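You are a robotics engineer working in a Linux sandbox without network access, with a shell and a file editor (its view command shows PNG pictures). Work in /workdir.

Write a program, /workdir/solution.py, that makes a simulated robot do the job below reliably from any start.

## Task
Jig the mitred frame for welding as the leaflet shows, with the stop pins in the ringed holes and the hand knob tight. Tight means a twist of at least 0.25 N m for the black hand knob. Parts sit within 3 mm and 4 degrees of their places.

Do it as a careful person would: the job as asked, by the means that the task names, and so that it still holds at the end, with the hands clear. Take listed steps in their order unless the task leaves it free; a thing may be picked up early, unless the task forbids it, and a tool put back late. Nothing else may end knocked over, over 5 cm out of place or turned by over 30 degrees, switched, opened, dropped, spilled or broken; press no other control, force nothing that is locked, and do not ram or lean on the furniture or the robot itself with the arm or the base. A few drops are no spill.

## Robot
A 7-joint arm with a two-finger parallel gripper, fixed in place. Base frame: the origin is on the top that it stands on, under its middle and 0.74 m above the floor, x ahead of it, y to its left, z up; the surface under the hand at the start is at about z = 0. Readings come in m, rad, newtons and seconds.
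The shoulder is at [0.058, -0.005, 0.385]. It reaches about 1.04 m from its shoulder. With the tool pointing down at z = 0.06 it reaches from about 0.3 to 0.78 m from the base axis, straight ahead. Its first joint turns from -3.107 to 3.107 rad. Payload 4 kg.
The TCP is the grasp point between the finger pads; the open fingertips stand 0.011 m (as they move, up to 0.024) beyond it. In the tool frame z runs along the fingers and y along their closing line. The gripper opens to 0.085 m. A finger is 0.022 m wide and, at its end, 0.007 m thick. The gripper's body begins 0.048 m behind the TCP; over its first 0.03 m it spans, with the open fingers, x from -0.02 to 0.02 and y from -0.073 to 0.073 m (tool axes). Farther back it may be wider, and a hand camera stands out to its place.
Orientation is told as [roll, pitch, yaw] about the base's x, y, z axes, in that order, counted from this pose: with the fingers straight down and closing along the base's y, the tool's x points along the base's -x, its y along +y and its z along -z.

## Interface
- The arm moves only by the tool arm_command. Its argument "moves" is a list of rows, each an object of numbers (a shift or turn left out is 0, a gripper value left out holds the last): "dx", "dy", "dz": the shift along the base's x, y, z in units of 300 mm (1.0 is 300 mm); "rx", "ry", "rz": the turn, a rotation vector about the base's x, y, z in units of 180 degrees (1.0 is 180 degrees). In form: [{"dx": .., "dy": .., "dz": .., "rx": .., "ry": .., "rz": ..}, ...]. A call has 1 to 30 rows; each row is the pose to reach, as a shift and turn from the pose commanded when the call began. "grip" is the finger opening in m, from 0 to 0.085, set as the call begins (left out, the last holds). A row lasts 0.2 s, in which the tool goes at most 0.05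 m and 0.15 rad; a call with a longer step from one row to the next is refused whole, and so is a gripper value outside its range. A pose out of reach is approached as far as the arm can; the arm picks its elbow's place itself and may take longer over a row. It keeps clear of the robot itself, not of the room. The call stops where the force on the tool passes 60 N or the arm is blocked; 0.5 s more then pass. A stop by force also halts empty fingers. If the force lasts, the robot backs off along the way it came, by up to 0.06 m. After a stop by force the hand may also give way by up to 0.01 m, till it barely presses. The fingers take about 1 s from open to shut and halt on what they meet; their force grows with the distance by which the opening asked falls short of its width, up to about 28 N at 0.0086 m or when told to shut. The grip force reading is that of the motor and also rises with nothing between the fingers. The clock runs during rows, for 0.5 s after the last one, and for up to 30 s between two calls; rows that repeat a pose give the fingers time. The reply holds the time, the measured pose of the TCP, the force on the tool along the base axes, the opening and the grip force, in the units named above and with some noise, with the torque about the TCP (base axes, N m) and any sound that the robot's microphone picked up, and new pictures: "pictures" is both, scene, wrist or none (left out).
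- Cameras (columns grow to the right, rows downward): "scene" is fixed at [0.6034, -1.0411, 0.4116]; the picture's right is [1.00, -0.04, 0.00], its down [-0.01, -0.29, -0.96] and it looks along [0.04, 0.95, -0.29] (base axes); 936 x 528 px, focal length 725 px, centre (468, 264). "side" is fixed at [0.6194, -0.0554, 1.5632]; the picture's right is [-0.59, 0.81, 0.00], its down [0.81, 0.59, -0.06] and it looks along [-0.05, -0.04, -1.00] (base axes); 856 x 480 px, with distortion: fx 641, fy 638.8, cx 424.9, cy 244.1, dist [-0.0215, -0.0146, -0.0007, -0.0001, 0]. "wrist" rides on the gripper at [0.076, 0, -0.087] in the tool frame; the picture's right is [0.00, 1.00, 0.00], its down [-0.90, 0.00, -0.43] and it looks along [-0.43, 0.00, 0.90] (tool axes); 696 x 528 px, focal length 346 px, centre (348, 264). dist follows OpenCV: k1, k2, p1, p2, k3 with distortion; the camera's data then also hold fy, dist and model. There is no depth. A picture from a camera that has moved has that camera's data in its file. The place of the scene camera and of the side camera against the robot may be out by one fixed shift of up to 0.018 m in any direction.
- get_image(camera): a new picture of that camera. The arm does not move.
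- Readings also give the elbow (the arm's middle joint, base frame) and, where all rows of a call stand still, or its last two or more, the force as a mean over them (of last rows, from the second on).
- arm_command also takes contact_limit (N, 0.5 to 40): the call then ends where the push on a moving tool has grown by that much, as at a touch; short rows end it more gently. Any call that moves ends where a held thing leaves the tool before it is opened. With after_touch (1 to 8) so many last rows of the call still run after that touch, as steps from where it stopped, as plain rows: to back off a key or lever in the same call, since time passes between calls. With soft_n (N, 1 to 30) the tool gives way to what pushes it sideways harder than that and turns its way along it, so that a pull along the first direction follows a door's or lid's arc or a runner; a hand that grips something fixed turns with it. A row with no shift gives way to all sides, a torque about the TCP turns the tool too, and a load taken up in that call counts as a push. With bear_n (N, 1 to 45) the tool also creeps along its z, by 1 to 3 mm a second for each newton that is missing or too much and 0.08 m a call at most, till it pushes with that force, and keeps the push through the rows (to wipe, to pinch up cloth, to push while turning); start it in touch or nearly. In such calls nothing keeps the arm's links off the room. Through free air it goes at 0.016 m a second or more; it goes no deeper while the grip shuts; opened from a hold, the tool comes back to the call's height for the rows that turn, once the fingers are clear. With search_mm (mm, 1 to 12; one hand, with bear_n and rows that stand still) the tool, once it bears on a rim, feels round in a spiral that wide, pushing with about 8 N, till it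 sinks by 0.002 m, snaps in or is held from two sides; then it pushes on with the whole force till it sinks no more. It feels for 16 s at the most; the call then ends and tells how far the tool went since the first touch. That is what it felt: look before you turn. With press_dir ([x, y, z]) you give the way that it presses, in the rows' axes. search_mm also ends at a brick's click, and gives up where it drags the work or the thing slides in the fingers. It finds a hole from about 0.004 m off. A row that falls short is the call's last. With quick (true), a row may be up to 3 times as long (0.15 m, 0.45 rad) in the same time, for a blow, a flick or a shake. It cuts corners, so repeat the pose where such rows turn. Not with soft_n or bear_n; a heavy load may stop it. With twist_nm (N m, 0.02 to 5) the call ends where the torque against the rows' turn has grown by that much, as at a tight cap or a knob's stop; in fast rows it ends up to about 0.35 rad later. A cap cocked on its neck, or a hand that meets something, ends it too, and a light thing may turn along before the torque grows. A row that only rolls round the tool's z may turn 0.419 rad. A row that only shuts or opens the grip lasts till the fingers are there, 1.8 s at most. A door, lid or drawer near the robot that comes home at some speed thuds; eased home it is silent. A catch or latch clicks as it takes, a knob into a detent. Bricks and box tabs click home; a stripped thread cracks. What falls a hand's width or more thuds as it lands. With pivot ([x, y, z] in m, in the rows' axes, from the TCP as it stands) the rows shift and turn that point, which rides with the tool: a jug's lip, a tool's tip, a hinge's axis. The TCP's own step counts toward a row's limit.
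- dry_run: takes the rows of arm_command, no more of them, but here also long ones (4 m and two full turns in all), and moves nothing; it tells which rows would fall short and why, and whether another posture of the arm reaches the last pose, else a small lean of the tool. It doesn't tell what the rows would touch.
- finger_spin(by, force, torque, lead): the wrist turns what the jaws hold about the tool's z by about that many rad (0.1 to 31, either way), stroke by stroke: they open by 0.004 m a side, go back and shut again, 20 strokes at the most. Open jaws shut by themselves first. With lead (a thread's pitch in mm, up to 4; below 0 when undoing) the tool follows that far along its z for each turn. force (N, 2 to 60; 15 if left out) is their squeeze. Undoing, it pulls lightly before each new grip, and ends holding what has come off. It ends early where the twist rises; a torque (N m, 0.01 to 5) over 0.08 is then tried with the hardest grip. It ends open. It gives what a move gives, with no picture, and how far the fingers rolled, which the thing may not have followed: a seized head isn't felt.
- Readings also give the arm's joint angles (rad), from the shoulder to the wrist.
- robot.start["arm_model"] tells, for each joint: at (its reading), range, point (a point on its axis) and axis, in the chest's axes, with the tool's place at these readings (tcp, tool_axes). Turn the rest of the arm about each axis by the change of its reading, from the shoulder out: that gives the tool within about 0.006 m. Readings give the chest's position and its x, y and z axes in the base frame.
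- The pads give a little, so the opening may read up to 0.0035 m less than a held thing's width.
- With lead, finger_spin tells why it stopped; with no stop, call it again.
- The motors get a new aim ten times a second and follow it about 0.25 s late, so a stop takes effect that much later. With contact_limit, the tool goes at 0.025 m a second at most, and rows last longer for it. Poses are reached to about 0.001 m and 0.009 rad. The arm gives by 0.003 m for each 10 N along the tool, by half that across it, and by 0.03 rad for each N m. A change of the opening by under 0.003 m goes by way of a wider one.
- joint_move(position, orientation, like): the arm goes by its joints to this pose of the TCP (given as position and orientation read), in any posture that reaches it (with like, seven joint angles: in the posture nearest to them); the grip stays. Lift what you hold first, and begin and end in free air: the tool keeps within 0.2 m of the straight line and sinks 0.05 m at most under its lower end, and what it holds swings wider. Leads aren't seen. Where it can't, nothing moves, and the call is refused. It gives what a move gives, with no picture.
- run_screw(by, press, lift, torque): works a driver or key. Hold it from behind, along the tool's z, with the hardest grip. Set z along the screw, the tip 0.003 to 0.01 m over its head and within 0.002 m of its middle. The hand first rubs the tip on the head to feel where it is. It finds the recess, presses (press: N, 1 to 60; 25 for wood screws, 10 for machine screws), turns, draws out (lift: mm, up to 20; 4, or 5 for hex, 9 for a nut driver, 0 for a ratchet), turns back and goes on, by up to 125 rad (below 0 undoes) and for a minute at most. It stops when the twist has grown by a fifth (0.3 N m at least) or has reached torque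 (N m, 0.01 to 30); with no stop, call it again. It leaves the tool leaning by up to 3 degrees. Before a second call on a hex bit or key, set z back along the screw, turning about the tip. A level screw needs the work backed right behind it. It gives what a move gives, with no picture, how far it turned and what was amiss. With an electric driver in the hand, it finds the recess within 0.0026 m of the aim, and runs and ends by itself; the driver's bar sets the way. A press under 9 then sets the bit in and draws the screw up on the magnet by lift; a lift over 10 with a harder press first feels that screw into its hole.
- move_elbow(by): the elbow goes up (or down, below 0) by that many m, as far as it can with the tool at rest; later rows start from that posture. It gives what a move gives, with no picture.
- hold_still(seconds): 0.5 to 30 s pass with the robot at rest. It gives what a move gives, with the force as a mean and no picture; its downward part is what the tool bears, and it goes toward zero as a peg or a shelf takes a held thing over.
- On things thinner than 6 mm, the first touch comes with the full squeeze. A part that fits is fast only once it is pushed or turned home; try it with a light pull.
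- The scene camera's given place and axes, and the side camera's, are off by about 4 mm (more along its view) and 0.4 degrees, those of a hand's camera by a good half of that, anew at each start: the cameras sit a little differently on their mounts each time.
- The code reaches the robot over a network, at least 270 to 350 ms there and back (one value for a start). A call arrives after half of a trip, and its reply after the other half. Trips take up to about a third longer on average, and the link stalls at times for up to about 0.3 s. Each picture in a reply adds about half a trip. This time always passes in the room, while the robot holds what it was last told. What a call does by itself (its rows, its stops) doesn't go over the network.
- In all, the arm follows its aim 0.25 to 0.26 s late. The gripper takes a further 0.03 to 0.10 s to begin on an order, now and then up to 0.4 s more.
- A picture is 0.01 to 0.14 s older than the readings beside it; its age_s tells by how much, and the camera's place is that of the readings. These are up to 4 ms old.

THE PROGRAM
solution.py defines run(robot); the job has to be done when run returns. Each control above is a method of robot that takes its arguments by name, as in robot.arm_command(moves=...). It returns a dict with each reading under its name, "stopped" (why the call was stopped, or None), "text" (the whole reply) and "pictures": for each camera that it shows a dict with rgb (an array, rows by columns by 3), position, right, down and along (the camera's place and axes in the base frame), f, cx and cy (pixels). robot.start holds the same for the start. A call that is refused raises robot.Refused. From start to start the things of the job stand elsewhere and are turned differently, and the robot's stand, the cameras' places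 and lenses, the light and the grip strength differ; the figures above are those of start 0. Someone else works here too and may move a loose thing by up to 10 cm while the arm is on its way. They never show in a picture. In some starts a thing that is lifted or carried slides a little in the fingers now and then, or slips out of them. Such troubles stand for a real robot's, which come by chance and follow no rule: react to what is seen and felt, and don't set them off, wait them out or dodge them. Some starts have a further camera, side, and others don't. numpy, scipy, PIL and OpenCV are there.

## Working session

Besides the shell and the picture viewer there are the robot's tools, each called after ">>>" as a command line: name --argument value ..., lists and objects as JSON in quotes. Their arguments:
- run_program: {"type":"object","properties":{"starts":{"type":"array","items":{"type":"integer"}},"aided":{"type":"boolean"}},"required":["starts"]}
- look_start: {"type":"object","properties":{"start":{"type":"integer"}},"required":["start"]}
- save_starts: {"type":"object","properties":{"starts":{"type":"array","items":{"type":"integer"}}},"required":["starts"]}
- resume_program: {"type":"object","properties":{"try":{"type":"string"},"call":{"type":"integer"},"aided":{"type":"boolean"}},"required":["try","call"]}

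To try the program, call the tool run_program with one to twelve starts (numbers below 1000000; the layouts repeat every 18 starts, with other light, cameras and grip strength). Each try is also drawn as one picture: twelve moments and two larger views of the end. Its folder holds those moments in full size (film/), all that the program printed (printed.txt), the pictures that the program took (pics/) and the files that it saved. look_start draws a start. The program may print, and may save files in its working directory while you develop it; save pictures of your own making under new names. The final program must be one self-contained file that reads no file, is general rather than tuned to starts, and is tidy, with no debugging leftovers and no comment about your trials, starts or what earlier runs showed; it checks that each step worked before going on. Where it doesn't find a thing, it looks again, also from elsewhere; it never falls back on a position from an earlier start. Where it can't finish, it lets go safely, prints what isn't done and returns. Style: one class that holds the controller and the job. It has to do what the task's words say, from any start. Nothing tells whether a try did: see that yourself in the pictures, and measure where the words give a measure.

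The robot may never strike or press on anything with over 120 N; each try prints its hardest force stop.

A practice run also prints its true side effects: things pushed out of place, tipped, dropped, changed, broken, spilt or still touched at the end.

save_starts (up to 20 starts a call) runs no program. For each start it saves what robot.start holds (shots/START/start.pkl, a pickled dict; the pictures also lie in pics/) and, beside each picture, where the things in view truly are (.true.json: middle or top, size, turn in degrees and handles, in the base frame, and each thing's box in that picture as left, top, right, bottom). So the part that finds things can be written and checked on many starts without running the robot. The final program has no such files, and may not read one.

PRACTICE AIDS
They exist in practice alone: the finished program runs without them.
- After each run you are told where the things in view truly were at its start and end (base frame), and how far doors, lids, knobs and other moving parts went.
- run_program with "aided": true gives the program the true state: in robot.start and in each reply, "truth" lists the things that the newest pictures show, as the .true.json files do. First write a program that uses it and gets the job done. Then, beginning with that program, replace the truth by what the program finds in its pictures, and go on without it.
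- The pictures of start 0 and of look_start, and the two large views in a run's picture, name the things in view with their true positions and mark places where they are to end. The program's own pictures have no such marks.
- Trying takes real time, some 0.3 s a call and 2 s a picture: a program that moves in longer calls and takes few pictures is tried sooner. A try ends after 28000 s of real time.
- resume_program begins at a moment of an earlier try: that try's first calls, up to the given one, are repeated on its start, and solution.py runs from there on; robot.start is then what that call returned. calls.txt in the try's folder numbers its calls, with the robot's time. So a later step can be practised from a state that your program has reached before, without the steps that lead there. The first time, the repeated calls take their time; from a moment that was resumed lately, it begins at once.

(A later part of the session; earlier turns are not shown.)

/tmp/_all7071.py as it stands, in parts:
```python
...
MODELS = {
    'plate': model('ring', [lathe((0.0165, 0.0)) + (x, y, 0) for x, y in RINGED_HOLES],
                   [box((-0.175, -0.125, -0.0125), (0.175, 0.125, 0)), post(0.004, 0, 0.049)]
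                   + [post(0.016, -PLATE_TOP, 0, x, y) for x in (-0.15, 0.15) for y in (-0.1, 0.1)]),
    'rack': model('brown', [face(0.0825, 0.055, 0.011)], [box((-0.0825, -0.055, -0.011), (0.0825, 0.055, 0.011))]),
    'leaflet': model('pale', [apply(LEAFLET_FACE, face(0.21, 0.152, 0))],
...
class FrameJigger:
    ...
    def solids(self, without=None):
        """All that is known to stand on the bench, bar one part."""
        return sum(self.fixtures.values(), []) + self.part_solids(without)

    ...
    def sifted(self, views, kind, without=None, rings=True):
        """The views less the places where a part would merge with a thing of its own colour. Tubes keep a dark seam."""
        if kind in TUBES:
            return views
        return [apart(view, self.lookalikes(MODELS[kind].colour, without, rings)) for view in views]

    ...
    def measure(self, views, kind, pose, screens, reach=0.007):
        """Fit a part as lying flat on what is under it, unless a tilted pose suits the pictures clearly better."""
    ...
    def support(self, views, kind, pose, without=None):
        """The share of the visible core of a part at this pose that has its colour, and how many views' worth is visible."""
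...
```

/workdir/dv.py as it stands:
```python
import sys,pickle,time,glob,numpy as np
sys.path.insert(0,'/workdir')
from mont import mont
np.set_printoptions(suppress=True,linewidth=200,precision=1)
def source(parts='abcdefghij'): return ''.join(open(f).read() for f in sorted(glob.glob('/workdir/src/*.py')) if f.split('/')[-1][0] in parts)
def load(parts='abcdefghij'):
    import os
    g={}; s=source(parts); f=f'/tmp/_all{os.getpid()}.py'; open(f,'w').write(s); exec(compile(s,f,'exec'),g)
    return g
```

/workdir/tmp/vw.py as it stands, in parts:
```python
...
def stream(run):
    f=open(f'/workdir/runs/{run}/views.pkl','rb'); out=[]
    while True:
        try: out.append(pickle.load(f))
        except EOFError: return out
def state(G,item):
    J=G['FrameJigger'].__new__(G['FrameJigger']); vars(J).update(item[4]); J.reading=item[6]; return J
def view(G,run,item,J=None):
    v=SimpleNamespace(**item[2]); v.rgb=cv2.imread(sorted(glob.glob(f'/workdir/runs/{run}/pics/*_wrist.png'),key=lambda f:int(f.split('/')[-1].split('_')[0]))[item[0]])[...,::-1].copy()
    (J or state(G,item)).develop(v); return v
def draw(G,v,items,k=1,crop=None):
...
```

```bash
cd /workdir; sed -n 290,540p src/g_job.py; cat hooks.py x_drop.py build.py
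```

```text
            ends = self.pusher(part, point, way, length)
            if ends:
                break
        else:
            raise Trouble(f'the {part.kind} can be neither gripped nor pushed')
        self.travel(shift(z=STAND_OFF) @ ends[0], 0.0)
        self.confirm(part, views)
        self.settle(shift(z=STAND_OFF) @ ends[0])
        if self.creep(ends[0]):
            self.line(ends[1], contact_limit=14)
            self.line(shift(*(-0.006 * way)) @ self.pose)
            part.pose = after
        self.line(shift(z=STAND_OFF) @ self.pose)

    def roll_over(self, part, views):
        """Tip a tube onto its next face, with the shut fingertips on its edge. Gives whether there was room for it."""
        own, solids = np.insert(MODELS[part.kind].skin + 0.002 * part.pose[2, :3], 3, 0, 1), self.solids(part)
        for side, spin in product((1, -1), spins(2)):
            way, top = side * unit(np.cross(Z, part.pose[:3, 0])), part.pose[:3, 3] + (0.0125 + fingertip(0)) * Z
            tool = shift(*(top + 0.0125 * way)) @ turn(Z * heading(part.pose[:3, 0])) @ spin @ DOWN
            path = np.array([shift(*(way * gone + Z * up)) @ tool for gone, up in ((0, 0.03), (0, 0), (0.033, -0.015))])
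            if (abs(part.pose[2, 0]) < 0.03 and strain(path).max() < 0.6 and self.room(path, hand_skin(0.0), solids) > 0.004
                    and self.room([shift(*(0.035 * way)) @ part.pose], own, solids) > 0.001):
                self.travel(path[0], 0.0)
                self.confirm(part, views)
                self.settle(path[0])
                if self.line(shift(z=-0.037) @ self.pose, contact_limit=4):
                    self.line(shift(*(0.033 * way)) @ self.pose, 0.001, bear_n=6, press_dir=[0, 0, -1])
                    part.pose = shift(*(0.014 * way)) @ part.pose
                self.line(shift(z=STAND_OFF) @ self.pose)
                return True
        return False

    # ------------------------------------------------------------ the job

    def slot_pose(self, kind, slot):
        return self.plate @ HANDLING[kind].slots[slot]

    def open_slots(self, kind):
        taken = [part.slot for part in self.parts if part.kind == kind]
        return [slot for slot in range(MODELS[kind].count) if slot not in taken]

    def goals(self, kind):
        return [self.slot_pose(kind, slot) @ spin for slot in self.open_slots(kind) for spin in HANDLING[kind].slot_turns]

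    def leeway(self, kind):
        """How far a part may sit from its slot: tubes start with a close bound, which eases with each nudge."""
        return np.minimum(HANDLING[kind].leeway * 1.1 ** self.nudges, np.maximum(HANDLING[kind].leeway, 0.002))

    def slot_of(self, kind, pose):
        """The open slot in which a part at this pose sits, or None. The knob counts only once it was felt to be tight."""
        for slot in self.open_slots(kind) if kind != 'knob' else ():
            error = inverse(self.slot_pose(kind, slot)) @ pose
            aligned = error[2, 2] if kind == 'pin' else abs(error[1, 1]) if kind == 'bridge' else error[1, 1]
            if np.all(np.abs(error[:3, 3]) < self.leeway(kind)) and aligned > 0.9985:
                return slot
        return None

    def loose(self):
        return [part for part in self.parts if part.slot is None]

    def fetch(self, kind):
        """Take one more part of a kind to its place, or make it easier to take."""
        loose = [part for part in self.loose() if part.kind == kind]
        if not loose:
            return self.search()
        chosen = min(loose, key=lambda part: (part.put_off, part.pose[2, 3] < self.plate[2, 3], part.pose[2, 2] > 0.9,
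                                              np.linalg.norm((part.pose - self.pose)[:3, 3])))
        part, views = self.inspect(chosen)
        if part is None or part.slot is not None:
            return
        if kind == 'knob' and self.on_stud(part.pose):
            if self.reach_for(part, views, self.targets(part, [part.pose])) is None:
                raise Trouble('the knob is out of reach')
            return self.tighten(part)
        if kind in TUBES and self.on_its_side(part, views):
            return self.roll_over(part, views) or self.make_room(part, views)
        goal = min(self.goals(kind), key=lambda goal: effort(part.pose, goal))
        if not (kind in TUBES and effort(part.pose, goal) < 0.012 and self.nudge(part, views, goal)):
            goal = self.pick(part, views, self.targets(part, self.goals(kind)))
            if goal is None:
                part.put_off = True
                if chosen.put_off or len(loose) == 1:
                    self.make_room(part, views)
                return
            self.put(goal, HANDLING[kind].way_in)
        self.let_go()
        if kind == 'knob':
            return self.tighten(part)
        self.back_off()
        part.pose, part.slot = goal, self.slot_of(kind, goal)
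        if kind != 'pin':
            self.check(part)

    def move_aside(self, part, views):
        """Bring a part to where it can be gripped as its slot needs. Gives whether a grip was found."""
        goal = self.pick(part, views, self.targets(part, *self.free_spots(part)))
        if goal is not None:
            self.set_down(goal)
        return goal is not None

    def within_grasp(self, part, gone, built=(), rough=True):
        """Whether a part could be lifted, if these parts were gone and those solids were there."""
        parts, self.parts = self.parts, [other for other in self.parts if not any(other is one for one in gone)]
        self.fixtures['built'] = list(built)
        anywhere = SimpleNamespace(costs=0, goal_for=lambda grip: part.pose, rough=rough)
        plan = next(self.plans(part, part.pose, anywhere), None)
        self.parts = parts
        del self.fixtures['built']
        return plan is not None

    def make_room(self, part, views):
        """Move a part that can't be taken to its slot, or else the loose part that is in the way."""
        if self.move_aside(part, views):
            return
        for other in self.loose():
            if (other is not part and distance(part.pose[:3, 3], placed(other.pose, MODELS[other.kind].solids)) < 0.11
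                    and self.within_grasp(other, []) and self.within_grasp(part, [other])):
                other, views = self.inspect(other)
                return other and self.move_aside(other, views)
        self.shove(part, views)

    def lay_out(self):
        """Move aside what would be walled in by the time it is needed."""
        for part in self.loose():
            built = [solid for kind in PARTS[:min(PARTS.index(part.kind) + 1, 3)] for slot in HANDLING[kind].slots
                     for solid in placed(self.plate @ slot, MODELS[kind].solids)]
            others = [other for other in self.parts if other is not part]
            if not self.within_grasp(part, others, built, False) and self.within_grasp(part, others):
                part, views = self.inspect(part)
                if part:
                    self.make_room(part, views)

    def check(self, part):
        """Look closely at a fitted part, and count it as loose unless it sits in its slot."""
        shape = MODELS[part.kind]
        views = [self.look_at(apply(part.pose, np.vstack(shape.hulls)), 0.17 + 0.25 * np.ptp(shape.skin[:, 0]), (), part)]
        part.pose, share, _ = self.measure_flat(self.sifted(views, part.kind, part), part.kind, part.pose, self.solids(part))
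        part.share = share
        part.slot = None
        if share > 0.5:
            part.slot = self.slot_of(part.kind, part.pose)

    def verify(self):
        """Look over all that is fitted, and look closely at whatever seems not to sit in its slot."""
        views = []
        for _ in range(2):
            views.append(self.look_at(apply(self.plate, face(0.15, 0.1, 0.02)), 0.27, views))
        for part in [part for part in self.parts if part.slot is not None]:
            pose, share, seen = self.measure_flat(self.sifted(views, part.kind, part), part.kind, part.pose, self.solids(part))
            off = np.abs(apply(inverse(self.slot_pose(part.kind, part.slot)), pose[:3, 3]))
            self.noted(part, pose, share, off, self.support(views, part.kind, pose, part))
            slack = 1.3 if self.open_slots('bridge') else 2.2
            if seen > 0.15 and (share < 0.4 or np.any(off > np.maximum(slack * HANDLING[part.kind].leeway, 1.2 * self.leeway(part.kind)))):
                self.inspect(part)

    def noted(self, *a):
        pass

    def on_stud(self, pose):
        place = apply(inverse(self.plate), pose[:3, 3])
        return np.hypot(*place[:2]) < 0.004 and place[2] > KNOB_HOME - 0.006

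    def tighten(self, knob):
        """Run the knob, which stands between the open fingers, down the stud until it is tight."""
        for _ in range(6):
            stopped = self.call('finger_spin', by=25, force=20, torque=0.5, lead=1.25)
            if stopped:
                break
        knob.pose = self.pose @ self.hold
        self.back_off()
        if 'twist' not in (stopped or '') or abs(knob.pose[2, 3] - self.plate[2, 3] - KNOB_HOME) > 0.005:
            raise Trouble('the knob did not come tight')
        knob.pose, knob.slot = self.plate @ shift(z=KNOB_HOME), 0

    def recover(self):
        """Get the hand empty and clear, and find what was dropped."""
        if self.held:
            self.line(shift(z=0.03) @ self.pose, contact_limit=10)
            if self.held.kind in SEEN_IN_HAND:
                self.see_held()
            self.held.pose = self.pose @ self.hold
            spots, costs = self.free_spots(self.held)
            tools = np.array(spots) @ inverse(self.hold)
            tight = [not self.fits(tool, self.width + RELEASE, self.solids(), [Z]) for tool in tools]
            self.set_down(spots[np.argmin(costs + strain(tools) + 10 * np.array(tight))])
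        elif self.engaged and self.reading['finger_force'] > 5:
            self.open_to(min(self.reading['width'] + RELEASE, 0.085))
        if self.engaged:
            self.back_off()
        for part in [part for part in self.parts if part.lost]:
            self.inspect(part)
        self.keep_posture()

    def attempt(self, step, *arguments):
        """Carry out a step, anew after any trouble."""
        for _ in range(TRIES):
            try:
                self.recover()
                return step(*arguments)
            except Trouble as trouble:
                print(f'{trouble}; trying again')
        raise Trouble('a step kept going wrong')

    def do_job(self):
        self.attempt(self.survey)
        self.attempt(self.lay_out)
        kind = PARTS[0]
        for _ in range(STEPS):
            if not self.open_slots('knob'):
                return
            if self.open_slots(kind):
                self.attempt(self.fetch, kind)
            else:
                self.attempt(self.verify)
                kind = next(filter(self.open_slots, PARTS))
        raise Trouble('too many steps were needed')

    def withdraw(self):
        """Leave the hand empty and well above the bench."""
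        with suppress(Trouble):
            self.recover()
        with suppress(Trouble):
            if self.held:
                self.line(shift(z=-0.25) @ self.pose, contact_limit=5)
                self.let_go()
            self.creep(shift(z=0.03) @ self.pose)
            self.line(shift(z=max(0.25 - self.pose[2, 3], 0)) @ self.pose, 0.03)

    def run(self):
        try:
            self.do_job()
        except Trouble as trouble:
            print(f'Giving up: {trouble}.')
        self.withdraw()
        undone = [f'{len(self.open_slots(kind))} {kind}' for kind in PARTS if self.open_slots(kind)]
        print(f'Not fitted: {", ".join(undone)}.' if undone else 'The frame is jigged and the knob is tight.')


def run(robot):
    FrameJigger(robot).run()


# ======== development hooks (not part of the final program)
import pickle as _pk, time as _tm, copy as _cp, traceback as _tb
np.set_printoptions(suppress=True, linewidth=250, precision=1)
_f = open('dev.txt', 'w', buffering=1)
_S = SimpleNamespace(n=0, calls=0, truth=[], t0=_tm.time())
def _say(J, *a): print(f"[{J.reading['time_s']:6.1f} c{_S.calls} v{_S.n}]", *a, file=_f)
def _mm(v): return '(' + ','.join(f'{x * 1000:.1f}' for x in v) + ')'
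def _vs(J, kind, pose):
    T = [t for t in _S.truth if kind in t['name'].split()]
    if not T: return ''
    t = min(T, key=lambda t: np.linalg.norm(t['centre'] - pose[:3, 3]))
    return (f"err{_mm((pose[:3, 3] - t['centre']) @ (pose[:3, :3] if kind in TUBES else np.eye(3)))} tilt {np.degrees(np.arccos(np.clip(pose[2, 2], -1, 1))):.0f}/{t['tilt']}"
            + (f" dyaw {(np.degrees(heading(pose[:3, 0])) - t['yaw'] + 90) % 180 - 90:.1f}" if kind in ('long', 'short', 'bridge') else ''))
class _Robot:
    def __init__(s, r): s._r, s.start, s.Refused = r, r.start, r.Refused
    def __getattr__(s, n):
        def g(**kw):
            _S.calls += 1
            r = getattr(s._r, n)(**kw)
            if r.get('pictures') and 'truth' in r: _S.truth = r['truth']
            if n == 'dry_run' and 'would fall short' in r: print('      dry:', r['would fall short'][:170], file=_f)
            elif n != 'dry_run' and (r['stopped'] or any(k.startswith('out of') for k in r)):
                print(f'      c{_S.calls} {n}', {k: v for k, v in kw.items() if k != 'moves'}, str(r['stopped'] or [r[k] for k in r if k.startswith('out of')])[:90], 'F', r['contact_force'], 'w', r['width'], file=_f)
            return r
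        return g
def _hook(name, after, before=None):
    f = getattr(FrameJigger, name)
    def g(J, *a, **k):
        b = before(J, *a, **k) if before else None
        r = f(J, *a, **k)
        after(J, r, b, *a, **k)
        return r
    setattr(FrameJigger, name, g)
def _view(J, v, b):
    _S.n += 1
    st = {k: x for k, x in vars(J).items() if k not in ('robot', 'reading')}
    with open('views.pkl', 'ab') as f:
        _pk.dump((_S.n, _S.calls, {k: getattr(v, k) for k in ('hand', 'f', 'centre', 'opening')}, cv2.imencode('.png', v.rgb)[1] if False else None, st, _S.truth,
                  {k: x for k, x in J.reading.items() if k not in ('pictures', 'truth', 'text')}), f)
_hook('take_view', _view)
_hook('survey', lambda J, r, b: _say(J, 'survey', len(J.parts), 'plate', _mm(J.plate[:3, 3]), f'{np.degrees(heading(J.plate[:3, 0])):.2f}', 'mount', J.mount[:3, 3] * 1000, list(J.fixtures), [(p.kind, round(float(p.share), 2)) for p in J.parts if p.share < 0.6], 'lacks', [k for k in PARTS if J.lacking(k)]))
_hook('inspect', lambda J, r, b, p: _say(J, 'inspect', p.kind, _mm(p.pose[:3, 3]), 'NOT FOUND' if r[0] is None else f'moved{_mm((r[0].pose - p.pose)[:3, 3])} q{r[0].share:.2f} ' + _vs(J, p.kind, r[0].pose), 'known', len(J.parts)))
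_hook('plan', lambda J, r, b, p, g: _say(J, ' plan', p.kind, 'None' if r is None else f'lean{np.degrees(np.arccos(-r.tool[2, 2].clip(-1, 1))):.0f} roll{np.degrees(polar(r.tool)[5]):.0f} grip{_mm((inverse(r.start) @ r.tool)[:3, 3])} open{r.opening * 1000:.0f} slide{np.linalg.norm(r.slide) * 1000:.0f} goal{_mm(apply(inverse(J.plate), r.goal[:3, 3]))}', _vs(J, p.kind, p.pose)))
_hook('pick', lambda J, r, b, *a, **k: r is not None and _say(J, ' picked w', J.reading['width'], 'T', J.reading['ft_torque']))
_hook('see_held', lambda J, r, b: _say(J, ' held', _S.held, 'kept' if np.allclose(b, J.hold) else 'UPDATED', _vs(J, J.held.kind, J.pose @ J.hold)), lambda J: J.hold.copy())
_hook('let_go', lambda J, r, b: _say(J, ' let go', _mm(apply(inverse(J.plate), b.pose[:3, 3]))), lambda J: J.held)
_hook('check', lambda J, r, b, p: _say(J, ' check', p.kind, 'OK' if p.slot is not None else 'BAD', _mm((inverse(b) @ p.pose)[:3, 3]), f'q{p.share:.2f}', _vs(J, p.kind, p.pose)), lambda J, p: p.pose.copy())
_hook('noted', lambda J, r, b, p, pose, q, off, s: (0 < q < 0.55 or p.kind in TUBES and len(J.open_slots('short')) + len(J.open_slots('bridge')) == 1) and _say(J, ' verify', p.kind, f'q{q:.2f} off{_mm(off)} s{s[0]:.2f}', _vs(J, p.kind, pose)))
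_hook('noted2', lambda J, r, b, p, q: setattr(_S, 'held', 'none' if p is None else f'saw{_mm(difference(shift(z=0.012), p)[[0, 2]])} {np.degrees(difference(shift(z=0.012), p)[4]):.1f}deg q{q - 0.1:.2f}'))
_hook('noted3', lambda J, r, b, m: np.mean(np.abs(m) < 0.0015) < 0.6 and _say(J, ' mitres', len(m), np.mean(np.abs(m) < 0.0015).round(2)))
_hook('roll_over', lambda J, r, b, p, v: _say(J, ' rolled', r))
_hook('lay_out', lambda J, r, b: _say(J, 'laid out'))
_hook('verify', lambda J, r, b: _say(J, 'verified', [len(J.open_slots(k)) for k in PARTS]))
_hook('search', lambda J, r, b: _say(J, 'searched; lacks', [k for k in PARTS if J.lacking(k)]))
_hook('unwind', lambda J, r, b, p: _say(J, ' unwound', b), lambda J, p: J.reading['joint angles'])
class _Abort(Exception): pass
_LIMIT = SimpleNamespace(troubles=6, time=1750, seen=0, scans=3)
def _guard(J):
    if _LIMIT.seen > _LIMIT.troubles or J.scans >= _LIMIT.scans or J.reading['time_s'] > _LIMIT.time: raise _Abort('dev abort')
    with open('steps.pkl', 'ab') as f:
        _pk.dump((_S.calls, J.reading['time_s'], {k: x for k, x in vars(J).items() if k not in ('robot', 'reading')}), f)
_hook('recover', lambda J, r, b: None, _guard)
_hook('shove', lambda J, r, b, p, v: _say(J, ' shoved', p.kind, _mm((p.pose - b)[:3, 3]), 'lean', polar(J.pose)[3:] * 57.3), lambda J, p, v: p.pose.copy())
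_hook('tighten', lambda J, r, b, p: _say(J, ' tightened', _mm(apply(inverse(J.plate), p.pose[:3, 3])), J.reading['stopped']))
_init = Trouble.__init__
def _trouble(self, *a):
    _LIMIT.seen += 1; _init(self, *a); print('   TROUBLE', *a, f'c{_S.calls}', file=_f)
Trouble.__init__ = _trouble
_run = run
def run(robot):
    try: _run(_Robot(robot))
    except Exception:
        print(_tb.format_exc(), file=_f); print('EXC', _tb.format_exc().splitlines()[-1])
    print('real', round(_tm.time() - _S.t0), 'cpu', round(_tm.process_time()), 'calls', _S.calls, 'views', _S.n, file=_f)
_DROP = {'long': 1, 'short': 1, 'bridge': 1, 'knob': 1}
_sweep0, _put0 = FrameJigger.sweep, FrameJigger.put
def _put1(J, goal, way_in):
    kind = J.held.kind
    if way_in is not SET_DOWN and _DROP.get(kind):
        _DROP[kind] -= 1; _LIMIT.time += 100; _LIMIT.troubles += 1
        rng = np.random.default_rng(int(J.reading['time_s'] * 1000))
        stops = J.route(shift(z=way_in[0][1]) @ goal @ inverse(J.hold), J.moving_points())
        poses = sum([leg(a, b, 0.034, True) for a, b in zip(stops, stops[1:]) if np.abs(a - b).max() > 1e-4], [])
        k = int(len(poses) * rng.uniform(0.3, 0.85))
        for i in range(0, k, 25): J.follow(poses[i:min(i + 25, k)])
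        _say(J, 'FORCED DROP', kind, _mm(apply(inverse(J.plate), (J.pose @ J.hold)[:3, 3])))
        J.follow([shift(z=0.01 * i) @ pose for i, pose in enumerate(poses[k:k + 3])], grip=0.06)
    return _put0(J, goal, way_in)
FrameJigger.put = _put1
import sys,dv
s=dv.source()
if 'final' not in sys.argv: s+=open('hooks.py').read()
for extra in sys.argv[1:]:
    if extra.endswith('.py'): s+=open(extra).read()
    if ':' in extra:
        run,call=extra.split(':')
        s+=f'''
def _resume(J):
    f = open('/workdir/runs/{run}/steps.pkl', 'rb')
    while True:
        calls, t, state = _pk.load(f)
        if calls == {call}: break
    vars(J).update(state); _S.calls += calls; _LIMIT.time += t
FrameJigger.survey = lambda J: None
FrameJigger.lay_out = lambda J: None
_init0 = FrameJigger.__init__
def _init1(J, robot):
    if 'wrist' not in (robot.start.get('pictures') or {{}}):
        robot.start = robot.arm_command(moves=[{{}}], pictures='wrist')
    _init0(J, robot); _resume(J)
FrameJigger.__init__ = _init1
'''
open('solution.py','w').write(s); compile(s,'solution.py','exec'); print(len(dv.source().splitlines()),'lines')
```

```bash
cd /workdir/tmp; cat vw.py t13.py ed.py show.sh; ls ../runs
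```

```text
import sys,pickle,glob,cv2,numpy as np
sys.path.insert(0,'/workdir')
import dv
from types import SimpleNamespace
def stream(run):
    f=open(f'/workdir/runs/{run}/views.pkl','rb'); out=[]
    while True:
        try: out.append(pickle.load(f))
        except EOFError: return out
def state(G,item):
    J=G['FrameJigger'].__new__(G['FrameJigger']); vars(J).update(item[4]); J.reading=item[6]; return J
def view(G,run,item,J=None):
    v=SimpleNamespace(**item[2]); v.rgb=cv2.imread(sorted(glob.glob(f'/workdir/runs/{run}/pics/*_wrist.png'),key=lambda f:int(f.split('/')[-1].split('_')[0]))[item[0]])[...,::-1].copy()
    (J or state(G,item)).develop(v); return v
def draw(G,v,items,k=1,crop=None):
    im=cv2.resize(v.rgb[...,::-1].copy(),None,fx=k,fy=k,interpolation=cv2.INTER_CUBIC)
    im=(255*(im/255.)**0.7).astype(np.uint8)
    for hulls,pose,c in items:
        for u in G['project'](v,G['outline'](v,hulls,pose,3./k)[0])[0]:
            u=np.rint((u+0.5)*k-0.5).astype(int)
            if 0<=u[0]<im.shape[1] and 0<=u[1]<im.shape[0]: im[u[1],u[0]]=c
    if crop is not None:
        c,w,h=crop; x,y=(np.clip(G['project'](v,c)[0],(w,h),(696-w,528-h))*k).astype(int); im=im[max(y-h*k,0):y+h*k,max(x-w*k,0):x+w*k]
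    return im
def recal(G,r):
    """Plate and mount as the reading-based calibration gives them."""
    S=stream(r); J=state(G,S[14]); V=[view(G,r,it,J) for it in S[:14]]
    for v,it in zip(V,S): v.hand=state(G,it).pose; v.eye=v.hand@J.mount
    J.calibrate(V); J.calibrate(V); return J.plate,J.mount,J.table,J.fixtures['plate']
def both(G,r,it,cal=None):
    J=state(G,it)
    if cal: J.plate,J.mount,J.table,J.fixtures['plate']=cal
    v=view(G,r,it,J); v.hand=J.pose; v.eye=v.hand@J.mount
    return J,v
def true_pose(G,it,kind,pose):
    t=min([t for t in it[5] if kind in t['name']],key=lambda t:np.linalg.norm(t['centre']-pose[:3,3]))
    return t
from vw import *
G=dv.load(); globals().update(G)
ims=[]
for a in sys.argv[1:]:
  r,ns=a.split(':'); S=stream(r)
  for n in map(int,ns.split(',')):
    J=state(G,S[min(n,len(S)-1)]); v=view(G,r,S[n-1],J)
    ims.append(cv2.resize(draw(G,v,[(MODELS[p.kind].hulls,p.pose,(0,0,255)) for p in J.parts]),None,fx=0.72,fy=0.72,interpolation=cv2.INTER_AREA))
while len(ims)%3: ims.append(0*ims[0])
cv2.imwrite('o.png',np.vstack([np.hstack(ims[i:i+3]) for i in range(0,len(ims),3)]))
A,B,C,D,E_,F,G=[f'/workdir/src/{x}.py' for x in 'a_geometry b_vision c_class d_see e_move f_look g_job'.split()]
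H='/workdir/hooks.py'
def sub(f,a,b):
    s=open(f).read(); assert s.count(a)==1,(f,s.count(a),a); open(f,'w').write(s.replace(a,b))
def method(f,name,new):
    """Replace a whole method or function."""
    import re
    s=open(f).read(); m=re.search(r'^( *)def '+name+r'\(',s,re.M); assert m,(f,name)
    ind=m.group(1); rest=s[m.end():]; e=re.search(r'\n\n+(?= {0,%d}\S)'%len(ind),rest)
    end=m.end()+(e.start()+1 if e else len(rest))
    if not new.strip(): end=m.end()+(e.end() if e else len(rest))
    open(f,'w').write(s[:m.start()]+(new.strip('\n')+'\n' if new.strip() else '')+s[end:])
#!/bin/bash
# usage: show.sh run [from-time]
grep -v "the force on the tool changed\|move_elbow" runs/$1/dev.txt | sed 's/; the commanded pos.* F/ F/; s/ (1 is at the shoulder)//; s/another posture of the arm reaches the last pose/other posture/' | uniq | cut -c1-190
002_start1
003_start0
004_start1
005_start1
006_start1
007_start1
008_start1
009_start0
009_start4
009_start5
009_start7
010_start18
010_start19
010_start20
010_start21
010_start22
010_start23
010_start24
010_start25
010_start26
011_start19
011_start21
011_start22
011_start28
012_start21
012_start22
013_start21
013_start22
014_start18
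014_start23
015_start36
015_start42
016_start36
016_start38
017_start38
017_start42
018_start54
018_start59
019_start77
019_start81
```

```bash
cd /workdir/tmp; python3 t13.py 019_start77:58,59,60,61,62,63,64,65,66; cd ..; tmp/show.sh 019_start77 | grep -v "plan pin lean\|held saw\|picked\|let go" | tail -50
```

```text
[ 596.5 c301 v56] inspect long (643.3,-115.2,13.0) moved(0.5,0.7,0.0) q0.82 err(0.3,0.4,0.0) tilt 0/0 dyaw 0.6 known 12
[ 596.5 c302 v56]  plan long lean0 roll55 grip(0.0,-0.0,16.5) open43 slide0 goal(0.0,75.0,12.5) err(0.3,0.4,0.0) tilt 0/0 dyaw 0.6
[ 602.3 c305 v57]  plan long lean0 roll55 grip(0.0,-0.0,16.5) open43 slide0 goal(0.0,75.0,12.5) err(0.4,0.5,0.0) tilt 0/0 dyaw 0.6
[ 617.1 c313 v57] FORCED DROP long (156.3,125.4,67.4)
   TROUBLE the long slipped from the fingers c314
[ 629.8 c322 v59] inspect long (453.9,92.8,127.8) moved(45.1,-38.0,-67.9) q0.65 err(-25.1,2.1,1.6) tilt 15/78 dyaw -0.5 known 12
[ 639.9 c329 v61] inspect long (499.1,54.8,59.9) moved(-1.5,-0.3,-4.9) q0.61 err(-25.4,2.0,3.0) tilt 0/78 dyaw -0.6 known 12
[ 639.9 c329 v61]  mitres 38 0.05
   TROUBLE the long is no longer where it was c331
[ 655.0 c337 v64] inspect long (497.6,54.6,55.0) moved(-8.2,0.1,1.6) q0.48 err(-33.6,2.7,-4.0) tilt 15/78 dyaw -0.7 known 12
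[ 655.0 c337 v64]  mitres 35 0.0
[ 655.0 c337 v64]  rolled False
[ 655.0 c338 v64]  plan long lean15 roll-2 grip(-0.0,-0.0,16.5) open43 slide2 goal(303.8,-183.3,-29.5) err(-33.6,2.7,-4.0) tilt 15/78 dyaw -0.7
   TROUBLE the long is no longer where it was c340
[ 673.7 c346 v67] inspect long (489.3,54.6,56.7) moved(7.8,-0.5,-1.6) q0.60 err(-25.8,1.8,3.0) tilt 0/78 dyaw -0.3 known 12
[ 673.7 c346 v67]  mitres 39 0.03
   TROUBLE the long is no longer where it was c348
[ 689.2 c354 v70] inspect long (497.1,54.2,55.0) moved(-0.1,1.7,-0.9) q0.50 err(-25.4,3.4,-4.7) tilt 15/78 dyaw -0.5 known 12
[ 689.2 c354 v70]  mitres 34 0.03
[ 689.2 c354 v70]  rolled False
[ 689.2 c355 v70]  plan long lean15 roll-1 grip(-0.0,0.0,16.5) open43 slide2 goal(303.8,-183.3,-29.5) err(-25.4,3.4,-4.7) tilt 15/78 dyaw -0.5
   TROUBLE the long is no longer where it was c357
[ 707.9 c363 v73] inspect long (497.0,55.9,54.2) moved(4.2,-1.2,0.9) q0.61 err(-21.7,1.9,3.0) tilt 0/78 dyaw -0.4 known 12
[ 707.9 c363 v73]  mitres 40 0.0
   TROUBLE the long is no longer where it was c365
Traceback (most recent call last):
  File "solution.py", line 1766, in run
    try: _run(_Robot(robot))
         ~~~~^^^^^^^^^^^^^^^
  File "solution.py", line 1693, in run
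    FrameJigger(robot).run()
    ~~~~~~~~~~~~~~~~~~~~~~^^
  File "solution.py", line 1684, in run
    self.do_job()
    ~~~~~~~~~~~^^
  File "solution.py", line 1665, in do_job
    self.attempt(self.fetch, kind)
    ~~~~~~~~~~~~^^^^^^^^^^^^^^^^^^
  File "solution.py", line 1651, in attempt
    self.recover()
    ~~~~~~~~~~~~^^
  File "solution.py", line 1724, in g
    b = before(J, *a, **k) if before else None
        ~~~~~~^^^^^^^^^^^^
  File "solution.py", line 1754, in _guard
    if _LIMIT.seen > _LIMIT.troubles or J.scans >= _LIMIT.scans or J.reading['time_s'] > _LIMIT.time: raise _Abort('dev abort')
                                                                                                      ^^^^^^^^^^^^^^^^^^^^^^^^^
<run_path>._Abort: dev abort

real 745 cpu 116 calls 365 views 74
```

View /workdir/tmp/o.png

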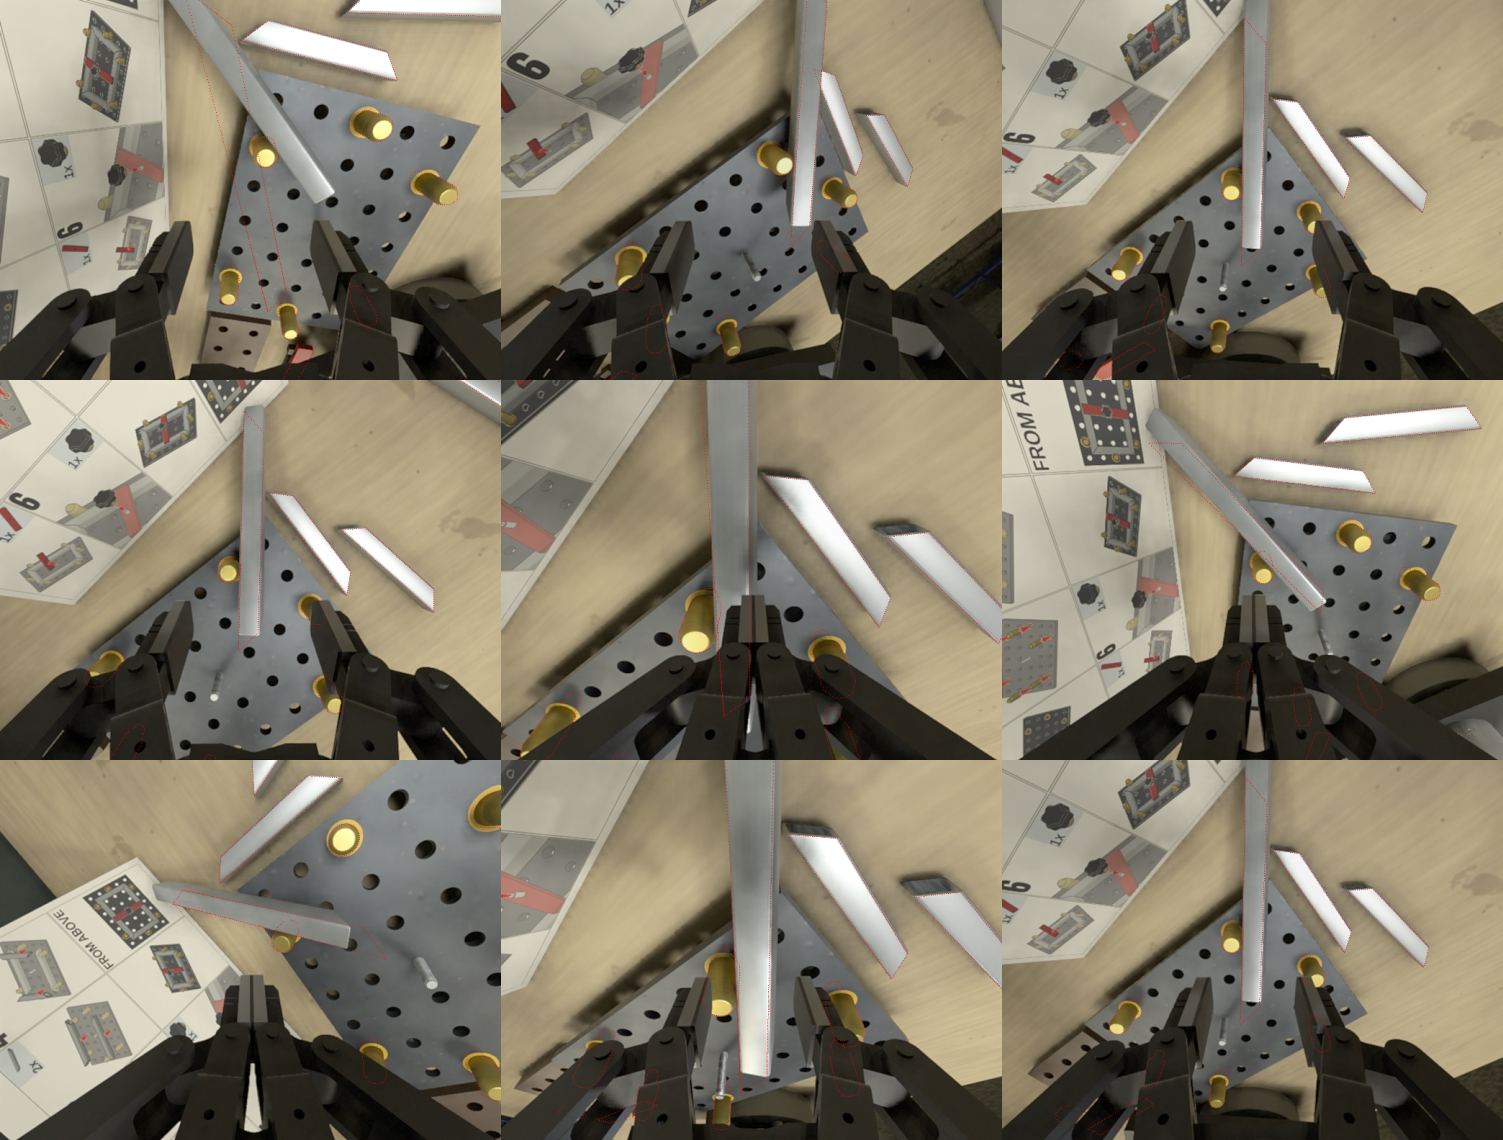

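```bash
cd /workdir/tmp; cat > t14.py <<'E'
from vw import *
G=dv.load(); globals().update(G)
np.set_printoptions(suppress=True,precision=3,linewidth=200)
r='019_start77'; S=stream(r)
print([t for t in S[59][5] if 'long' in t['name']])
for n in (62,65,68,71):
    J=state(G,S[n-1]); V=[view(G,r,S[k-1],J) for k in (n-2,n-1,n)]
    p=min([p for p in J.parts if p.kind=='long'],key=lambda p:np.linalg.norm(p.pose[:2,3]-(0.5,0.05)))
    pose=J.measure(V,'long',p.pose,J.solids(p),0.004)
    print(n,p.pose[:3,3],p.pose[:3,0],pose[0][:3,3],pose[0][:3,0],pose[1:],J.support(V[-1:],'long',p.pose,p))
n=37
J=state(G,S[n-1]); V=[view(G,r,S[k-1],J) for k in (n-2,n-1,n)]
p=min([p for p in J.parts if p.kind=='pin'],key=lambda p:np.linalg.norm(p.pose[:2,3]-J.pose[:2,3]))
pose=J.measure(J.sifted(V,'pin',p),'pin',p.pose,J.solids(p),0.004)
print(n,p.pose[:3,3],pose[0][:3,3],pose[1:],J.support(V[-1:],'pin',p.pose,p))
m=V[-1].masks['brass']; im=draw(G,V[-1],[(MODELS['pin'].hulls,p.pose,(0,0,255))]); 
cv2.imwrite('o.png',np.hstack([im,cv2.cvtColor(np.uint8(m)*255,cv2.COLOR_GRAY2BGR)]))
E
python3 t14.py
```

```text
[{'name': 'long mitred tube', 'centre': [0.523, 0.055, 0.052], 'size': [0.273, 0.025, 0.025], 'yaw': 6.0, 'tilt': 78, 'foot_top_z': [0.001, 0.103]}, {'name': 'long mitred tube', 'centre': [0.692, -0.272, 0.013], 'size': [0.273, 0.025, 0.025], 'yaw': 68.0, 'tilt': 0, 'foot_top_z': [0.0, 0.025]}]
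62 [0.498 0.055 0.055] [ 0.996  0.094 -0.   ] [0.506 0.056 0.055] [ 0.996  0.091 -0.   ] (np.float64(0.5453474814319563), np.float64(2.333414084097192)) (np.float64(1.0), 0.4375)
65 [0.489 0.055 0.057] [ 0.963  0.089 -0.255] [0.497 0.055 0.056] [ 0.957  0.097 -0.272] (np.float64(0.6064419714512932), np.float64(2.7383428761098663)) (np.float64(0.9666666666666667), 0.9375)
68 [0.497 0.054 0.055] [ 0.995  0.1   -0.   ] [0.508 0.056 0.055] [ 0.996  0.093 -0.   ] (np.float64(0.5320783960972031), np.float64(2.2889614320304394)) (np.float64(1.0), 0.4375)
71 [0.497 0.056 0.054] [ 0.961  0.092 -0.262] [0.503 0.055 0.056] [ 0.958  0.097 -0.268] (np.float64(0.5834857411925289), np.float64(2.7507003982811025)) (np.float64(0.967741935483871), 0.96875)
37 [0.285 0.471 0.031] [0.285 0.472 0.031] (np.float64(0.9013346596353891), np.float64(3.0)) (np.float64(0.6471354166666666), 1.0)
```

View /workdir/tmp/o.png

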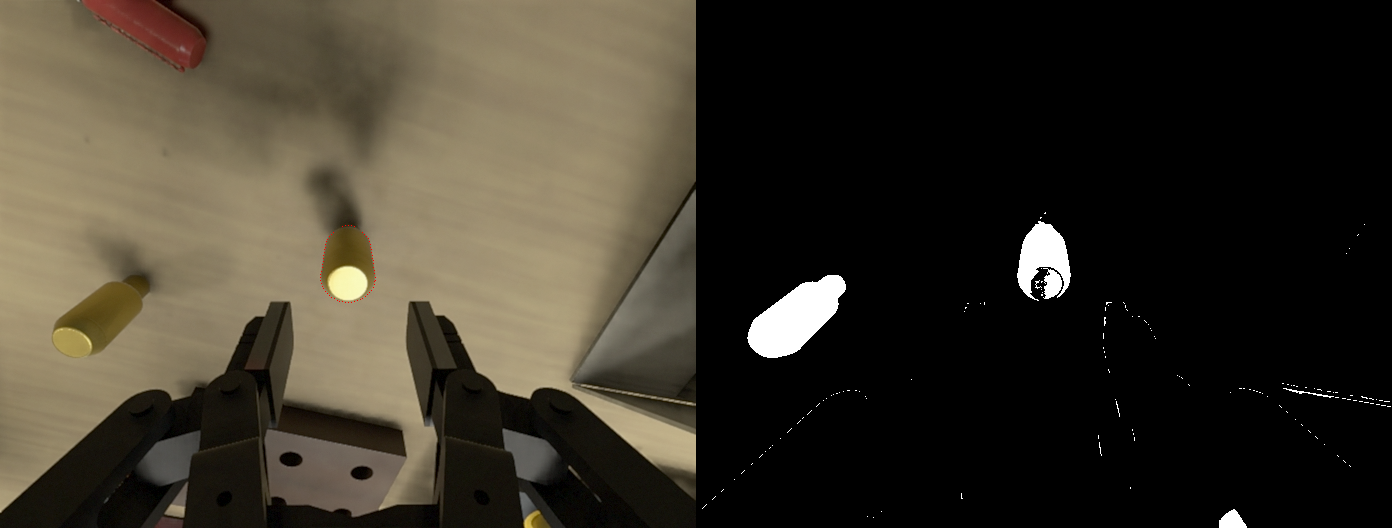

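```bash
cd /workdir/tmp; cat > t14.py <<'E'
from vw import *
G=dv.load(); globals().update(G)
np.set_printoptions(suppress=True,precision=3,linewidth=200)
r='019_start77'; S=stream(r)
n=37
J=state(G,S[n-1]); v=view(G,r,S[n-1],J)
print(J.tint, v.rgb[283,328:368:2], v.rgb[200,200], v.rgb.max((0,1)))
E
python3 t14.py
```

```text
[ 0.127 -0.326] [[175 156  75]
 [248 234 134]
 [244 232 133]
 [248 241 145]
 [246 240 147]
 [246 242 150]
 [247 245 154]
 [247 244 154]
 [247 244 155]
 [247 244 156]
 [246 243 156]
 [246 244 158]
 [247 246 161]
 [248 247 165]
 [247 246 165]
 [247 247 166]
 [247 248 166]
 [246 246 165]
 [247 246 169]
 [237 231 168]] [110  95  67] [252 249 178]
```

```bash
cd /workdir; grep -h "mitres\|rolled\|FORCED" -H runs/*/dev.txt | cut -c1-150 | head -60; grep -H "tilt [0-9]*/[1-9][0-9]" runs/*/dev.txt | grep "inspect \(long\|short\|bridge\)" | cut -c1-190
```

```text
runs/017_start38/dev.txt:[ 171.5 c76 v20] rolled True [0.4541, -0.3015, 0.097] (0.0,0.0,0.0)
runs/017_start38/dev.txt:[ 200.6 c88 v23] rolled True [0.4383, -0.2701, 0.0762] (-12.7,-21.5,0.0)
runs/017_start38/dev.txt:[ 229.2 c99 v26] rolled True [0.4341, -0.2797, 0.0759] (-13.1,-21.3,0.0)
runs/017_start38/dev.txt:[ 261.5 c113 v29] rolled True [0.4246, -0.2846, 0.0756] (-14.0,-20.7,0.0)
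runs/017_start42/dev.txt:[ 182.5 c77 v20] rolled True [0.4707, -0.2282, 0.076] (12.6,21.6,0.0)
runs/017_start42/dev.txt:[ 218.5 c93 v23] rolled True [0.4787, -0.2194, 0.0785] (11.8,22.0,0.0)
runs/017_start42/dev.txt:[ 249.4 c105 v26] rolled True [0.4389, -0.285, 0.0767] (-12.1,-21.9,0.0)
runs/017_start42/dev.txt:[ 280.8 c118 v29] rolled True [0.4816, -0.2204, 0.0772] (12.5,21.6,0.0)
runs/018_start54/dev.txt:[1136.5 c637 v98] FORCED DROP
runs/019_start77/dev.txt:[ 617.1 c313 v57] FORCED DROP long (156.3,125.4,67.4)
runs/019_start77/dev.txt:[ 639.9 c329 v61]  mitres 38 0.05
runs/019_start77/dev.txt:[ 655.0 c337 v64]  mitres 35 0.0
runs/019_start77/dev.txt:[ 655.0 c337 v64]  rolled False
runs/019_start77/dev.txt:[ 673.7 c346 v67]  mitres 39 0.03
runs/019_start77/dev.txt:[ 689.2 c354 v70]  mitres 34 0.03
runs/019_start77/dev.txt:[ 689.2 c354 v70]  rolled False
runs/019_start77/dev.txt:[ 707.9 c363 v73]  mitres 40 0.0
runs/019_start81/dev.txt:[ 565.4 c288 v46] FORCED DROP long (294.4,34.0,84.7)
runs/019_start81/dev.txt:[ 742.3 c388 v61] FORCED DROP short (148.0,-13.2,67.3)
runs/019_start81/dev.txt:[ 934.2 c499 v76] FORCED DROP bridge (-169.6,1.2,67.8)
runs/019_start81/dev.txt:[1054.0 c572 v88] FORCED DROP knob (137.0,-132.0,79.3)
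runs/015_start36/dev.txt:[ 239.0 c106 v32] inspect long (701.9,-231.9,12.0) moved(68.3,-56.8,0.0) q0.56 err(-4.0,-1.9,-1.0) tilt 0/90 dyaw -0.0 known 12
runs/015_start36/dev.txt:[ 267.9 c119 v35] inspect long (675.8,-229.4,12.0) moved(98.2,-65.2,0.0) q0.63 err(-1.7,-0.1,-1.0) tilt 0/90 dyaw -0.5 known 12
runs/015_start36/dev.txt:[ 287.0 c128 v38] inspect long (774.0,-294.7,12.0) moved(-1.2,2.0,1.5) q0.66 err(-2.4,-2.4,0.3) tilt 8/90 dyaw -0.5 known 12
runs/015_start36/dev.txt:[ 309.7 c139 v41] inspect long (776.8,-290.7,12.0) moved(-4.1,-5.1,-1.7) q0.67 err(-0.2,0.0,-2.7) tilt 7/90 dyaw 0.2 known 12
runs/015_start36/dev.txt:[ 337.1 c151 v44] inspect long (702.2,-206.3,12.0) moved(65.8,-77.2,0.0) q0.65 err(1.1,1.0,-1.0) tilt 0/90 dyaw -0.7 known 12
runs/017_start38/dev.txt:[ 210.9 c94 v25] inspect short (450.0,-251.3,12.8) moved(7.2,11.3,-0.0) q0.51 err(0.2,0.1,-0.2) tilt 0/90 dyaw 0.4 known 12
runs/017_start38/dev.txt:[ 239.5 c105 v28] inspect short (444.1,-261.3,12.8) moved(5.4,13.8,-0.0) q0.67 err(-1.2,0.9,-0.2) tilt 0/180 dyaw -1.1 known 12
runs/017_start38/dev.txt:[ 271.8 c119 v31] inspect short (435.5,-268.3,12.8) moved(14.0,4.3,0.0) q0.65 err(8.0,-1.4,-0.2) tilt 0/90 dyaw -0.3 known 12
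runs/017_start42/dev.txt:[ 193.2 c83 v22] inspect long (460.8,-246.0,12.6) moved(-3.9,-14.6,-0.0) q0.49 err(3.8,1.3,-0.4) tilt 0/90 dyaw -0.1 known 12
runs/017_start42/dev.txt:[ 229.2 c99 v25] inspect long (468.7,-238.6,12.6) moved(-7.7,-6.0,0.0) q0.67 err(-0.3,0.5,-0.4) tilt 0/180 dyaw 0.1 known 12
runs/017_start42/dev.txt:[ 259.9 c111 v28] inspect long (448.9,-266.5,12.6) moved(9.4,5.5,0.0) q0.47 err(5.3,-0.4,-0.4) tilt 0/90 dyaw -0.1 known 12
runs/017_start42/dev.txt:[ 291.6 c124 v31] inspect long (470.9,-239.3,12.6) moved(-11.8,-8.8,-0.0) q0.61 err(0.2,1.4,-0.4) tilt 0/180 dyaw 0.4 known 12
runs/019_start77/dev.txt:[ 629.8 c322 v59] inspect long (453.9,92.8,127.8) moved(45.1,-38.0,-67.9) q0.65 err(-25.1,2.1,1.6) tilt 15/78 dyaw -0.5 known 12
runs/019_start77/dev.txt:[ 639.9 c329 v61] inspect long (499.1,54.8,59.9) moved(-1.5,-0.3,-4.9) q0.61 err(-25.4,2.0,3.0) tilt 0/78 dyaw -0.6 known 12
runs/019_start77/dev.txt:[ 655.0 c337 v64] inspect long (497.6,54.6,55.0) moved(-8.2,0.1,1.6) q0.48 err(-33.6,2.7,-4.0) tilt 15/78 dyaw -0.7 known 12
runs/019_start77/dev.txt:[ 673.7 c346 v67] inspect long (489.3,54.6,56.7) moved(7.8,-0.5,-1.6) q0.60 err(-25.8,1.8,3.0) tilt 0/78 dyaw -0.3 known 12
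runs/019_start77/dev.txt:[ 689.2 c354 v70] inspect long (497.1,54.2,55.0) moved(-0.1,1.7,-0.9) q0.50 err(-25.4,3.4,-4.7) tilt 15/78 dyaw -0.5 known 12
runs/019_start77/dev.txt:[ 707.9 c363 v73] inspect long (497.0,55.9,54.2) moved(4.2,-1.2,0.9) q0.61 err(-21.7,1.9,3.0) tilt 0/78 dyaw -0.4 known 12
runs/019_start81/dev.txt:[ 578.3 c297 v48] inspect long (592.3,-51.4,149.1) moved(24.6,41.1,-136.3) q0.36 err(-36.2,3.9,-19.2) tilt 0/10 dyaw 1.9 known 12
runs/019_start81/dev.txt:[ 589.6 c303 v50] inspect long (616.9,-10.2,12.8) moved(-30.9,-22.1,17.9) q0.87 err(-1.5,-0.4,-1.5) tilt 9/10 dyaw 0.2 known 12
runs/019_start81/dev.txt:[ 755.4 c397 v63] inspect short (473.7,-33.8,129.2) moved(14.9,-82.0,-90.0) q0.81 err(1.4,2.6,-2.5) tilt 20/157 dyaw 0.1 known 12
runs/019_start81/dev.txt:[ 765.0 c403 v65] inspect short (488.6,-115.8,39.1) moved(-0.1,0.6,2.6) q0.88 err(-0.0,2.6,-0.3) tilt 21/157 dyaw -0.3 known 12
```

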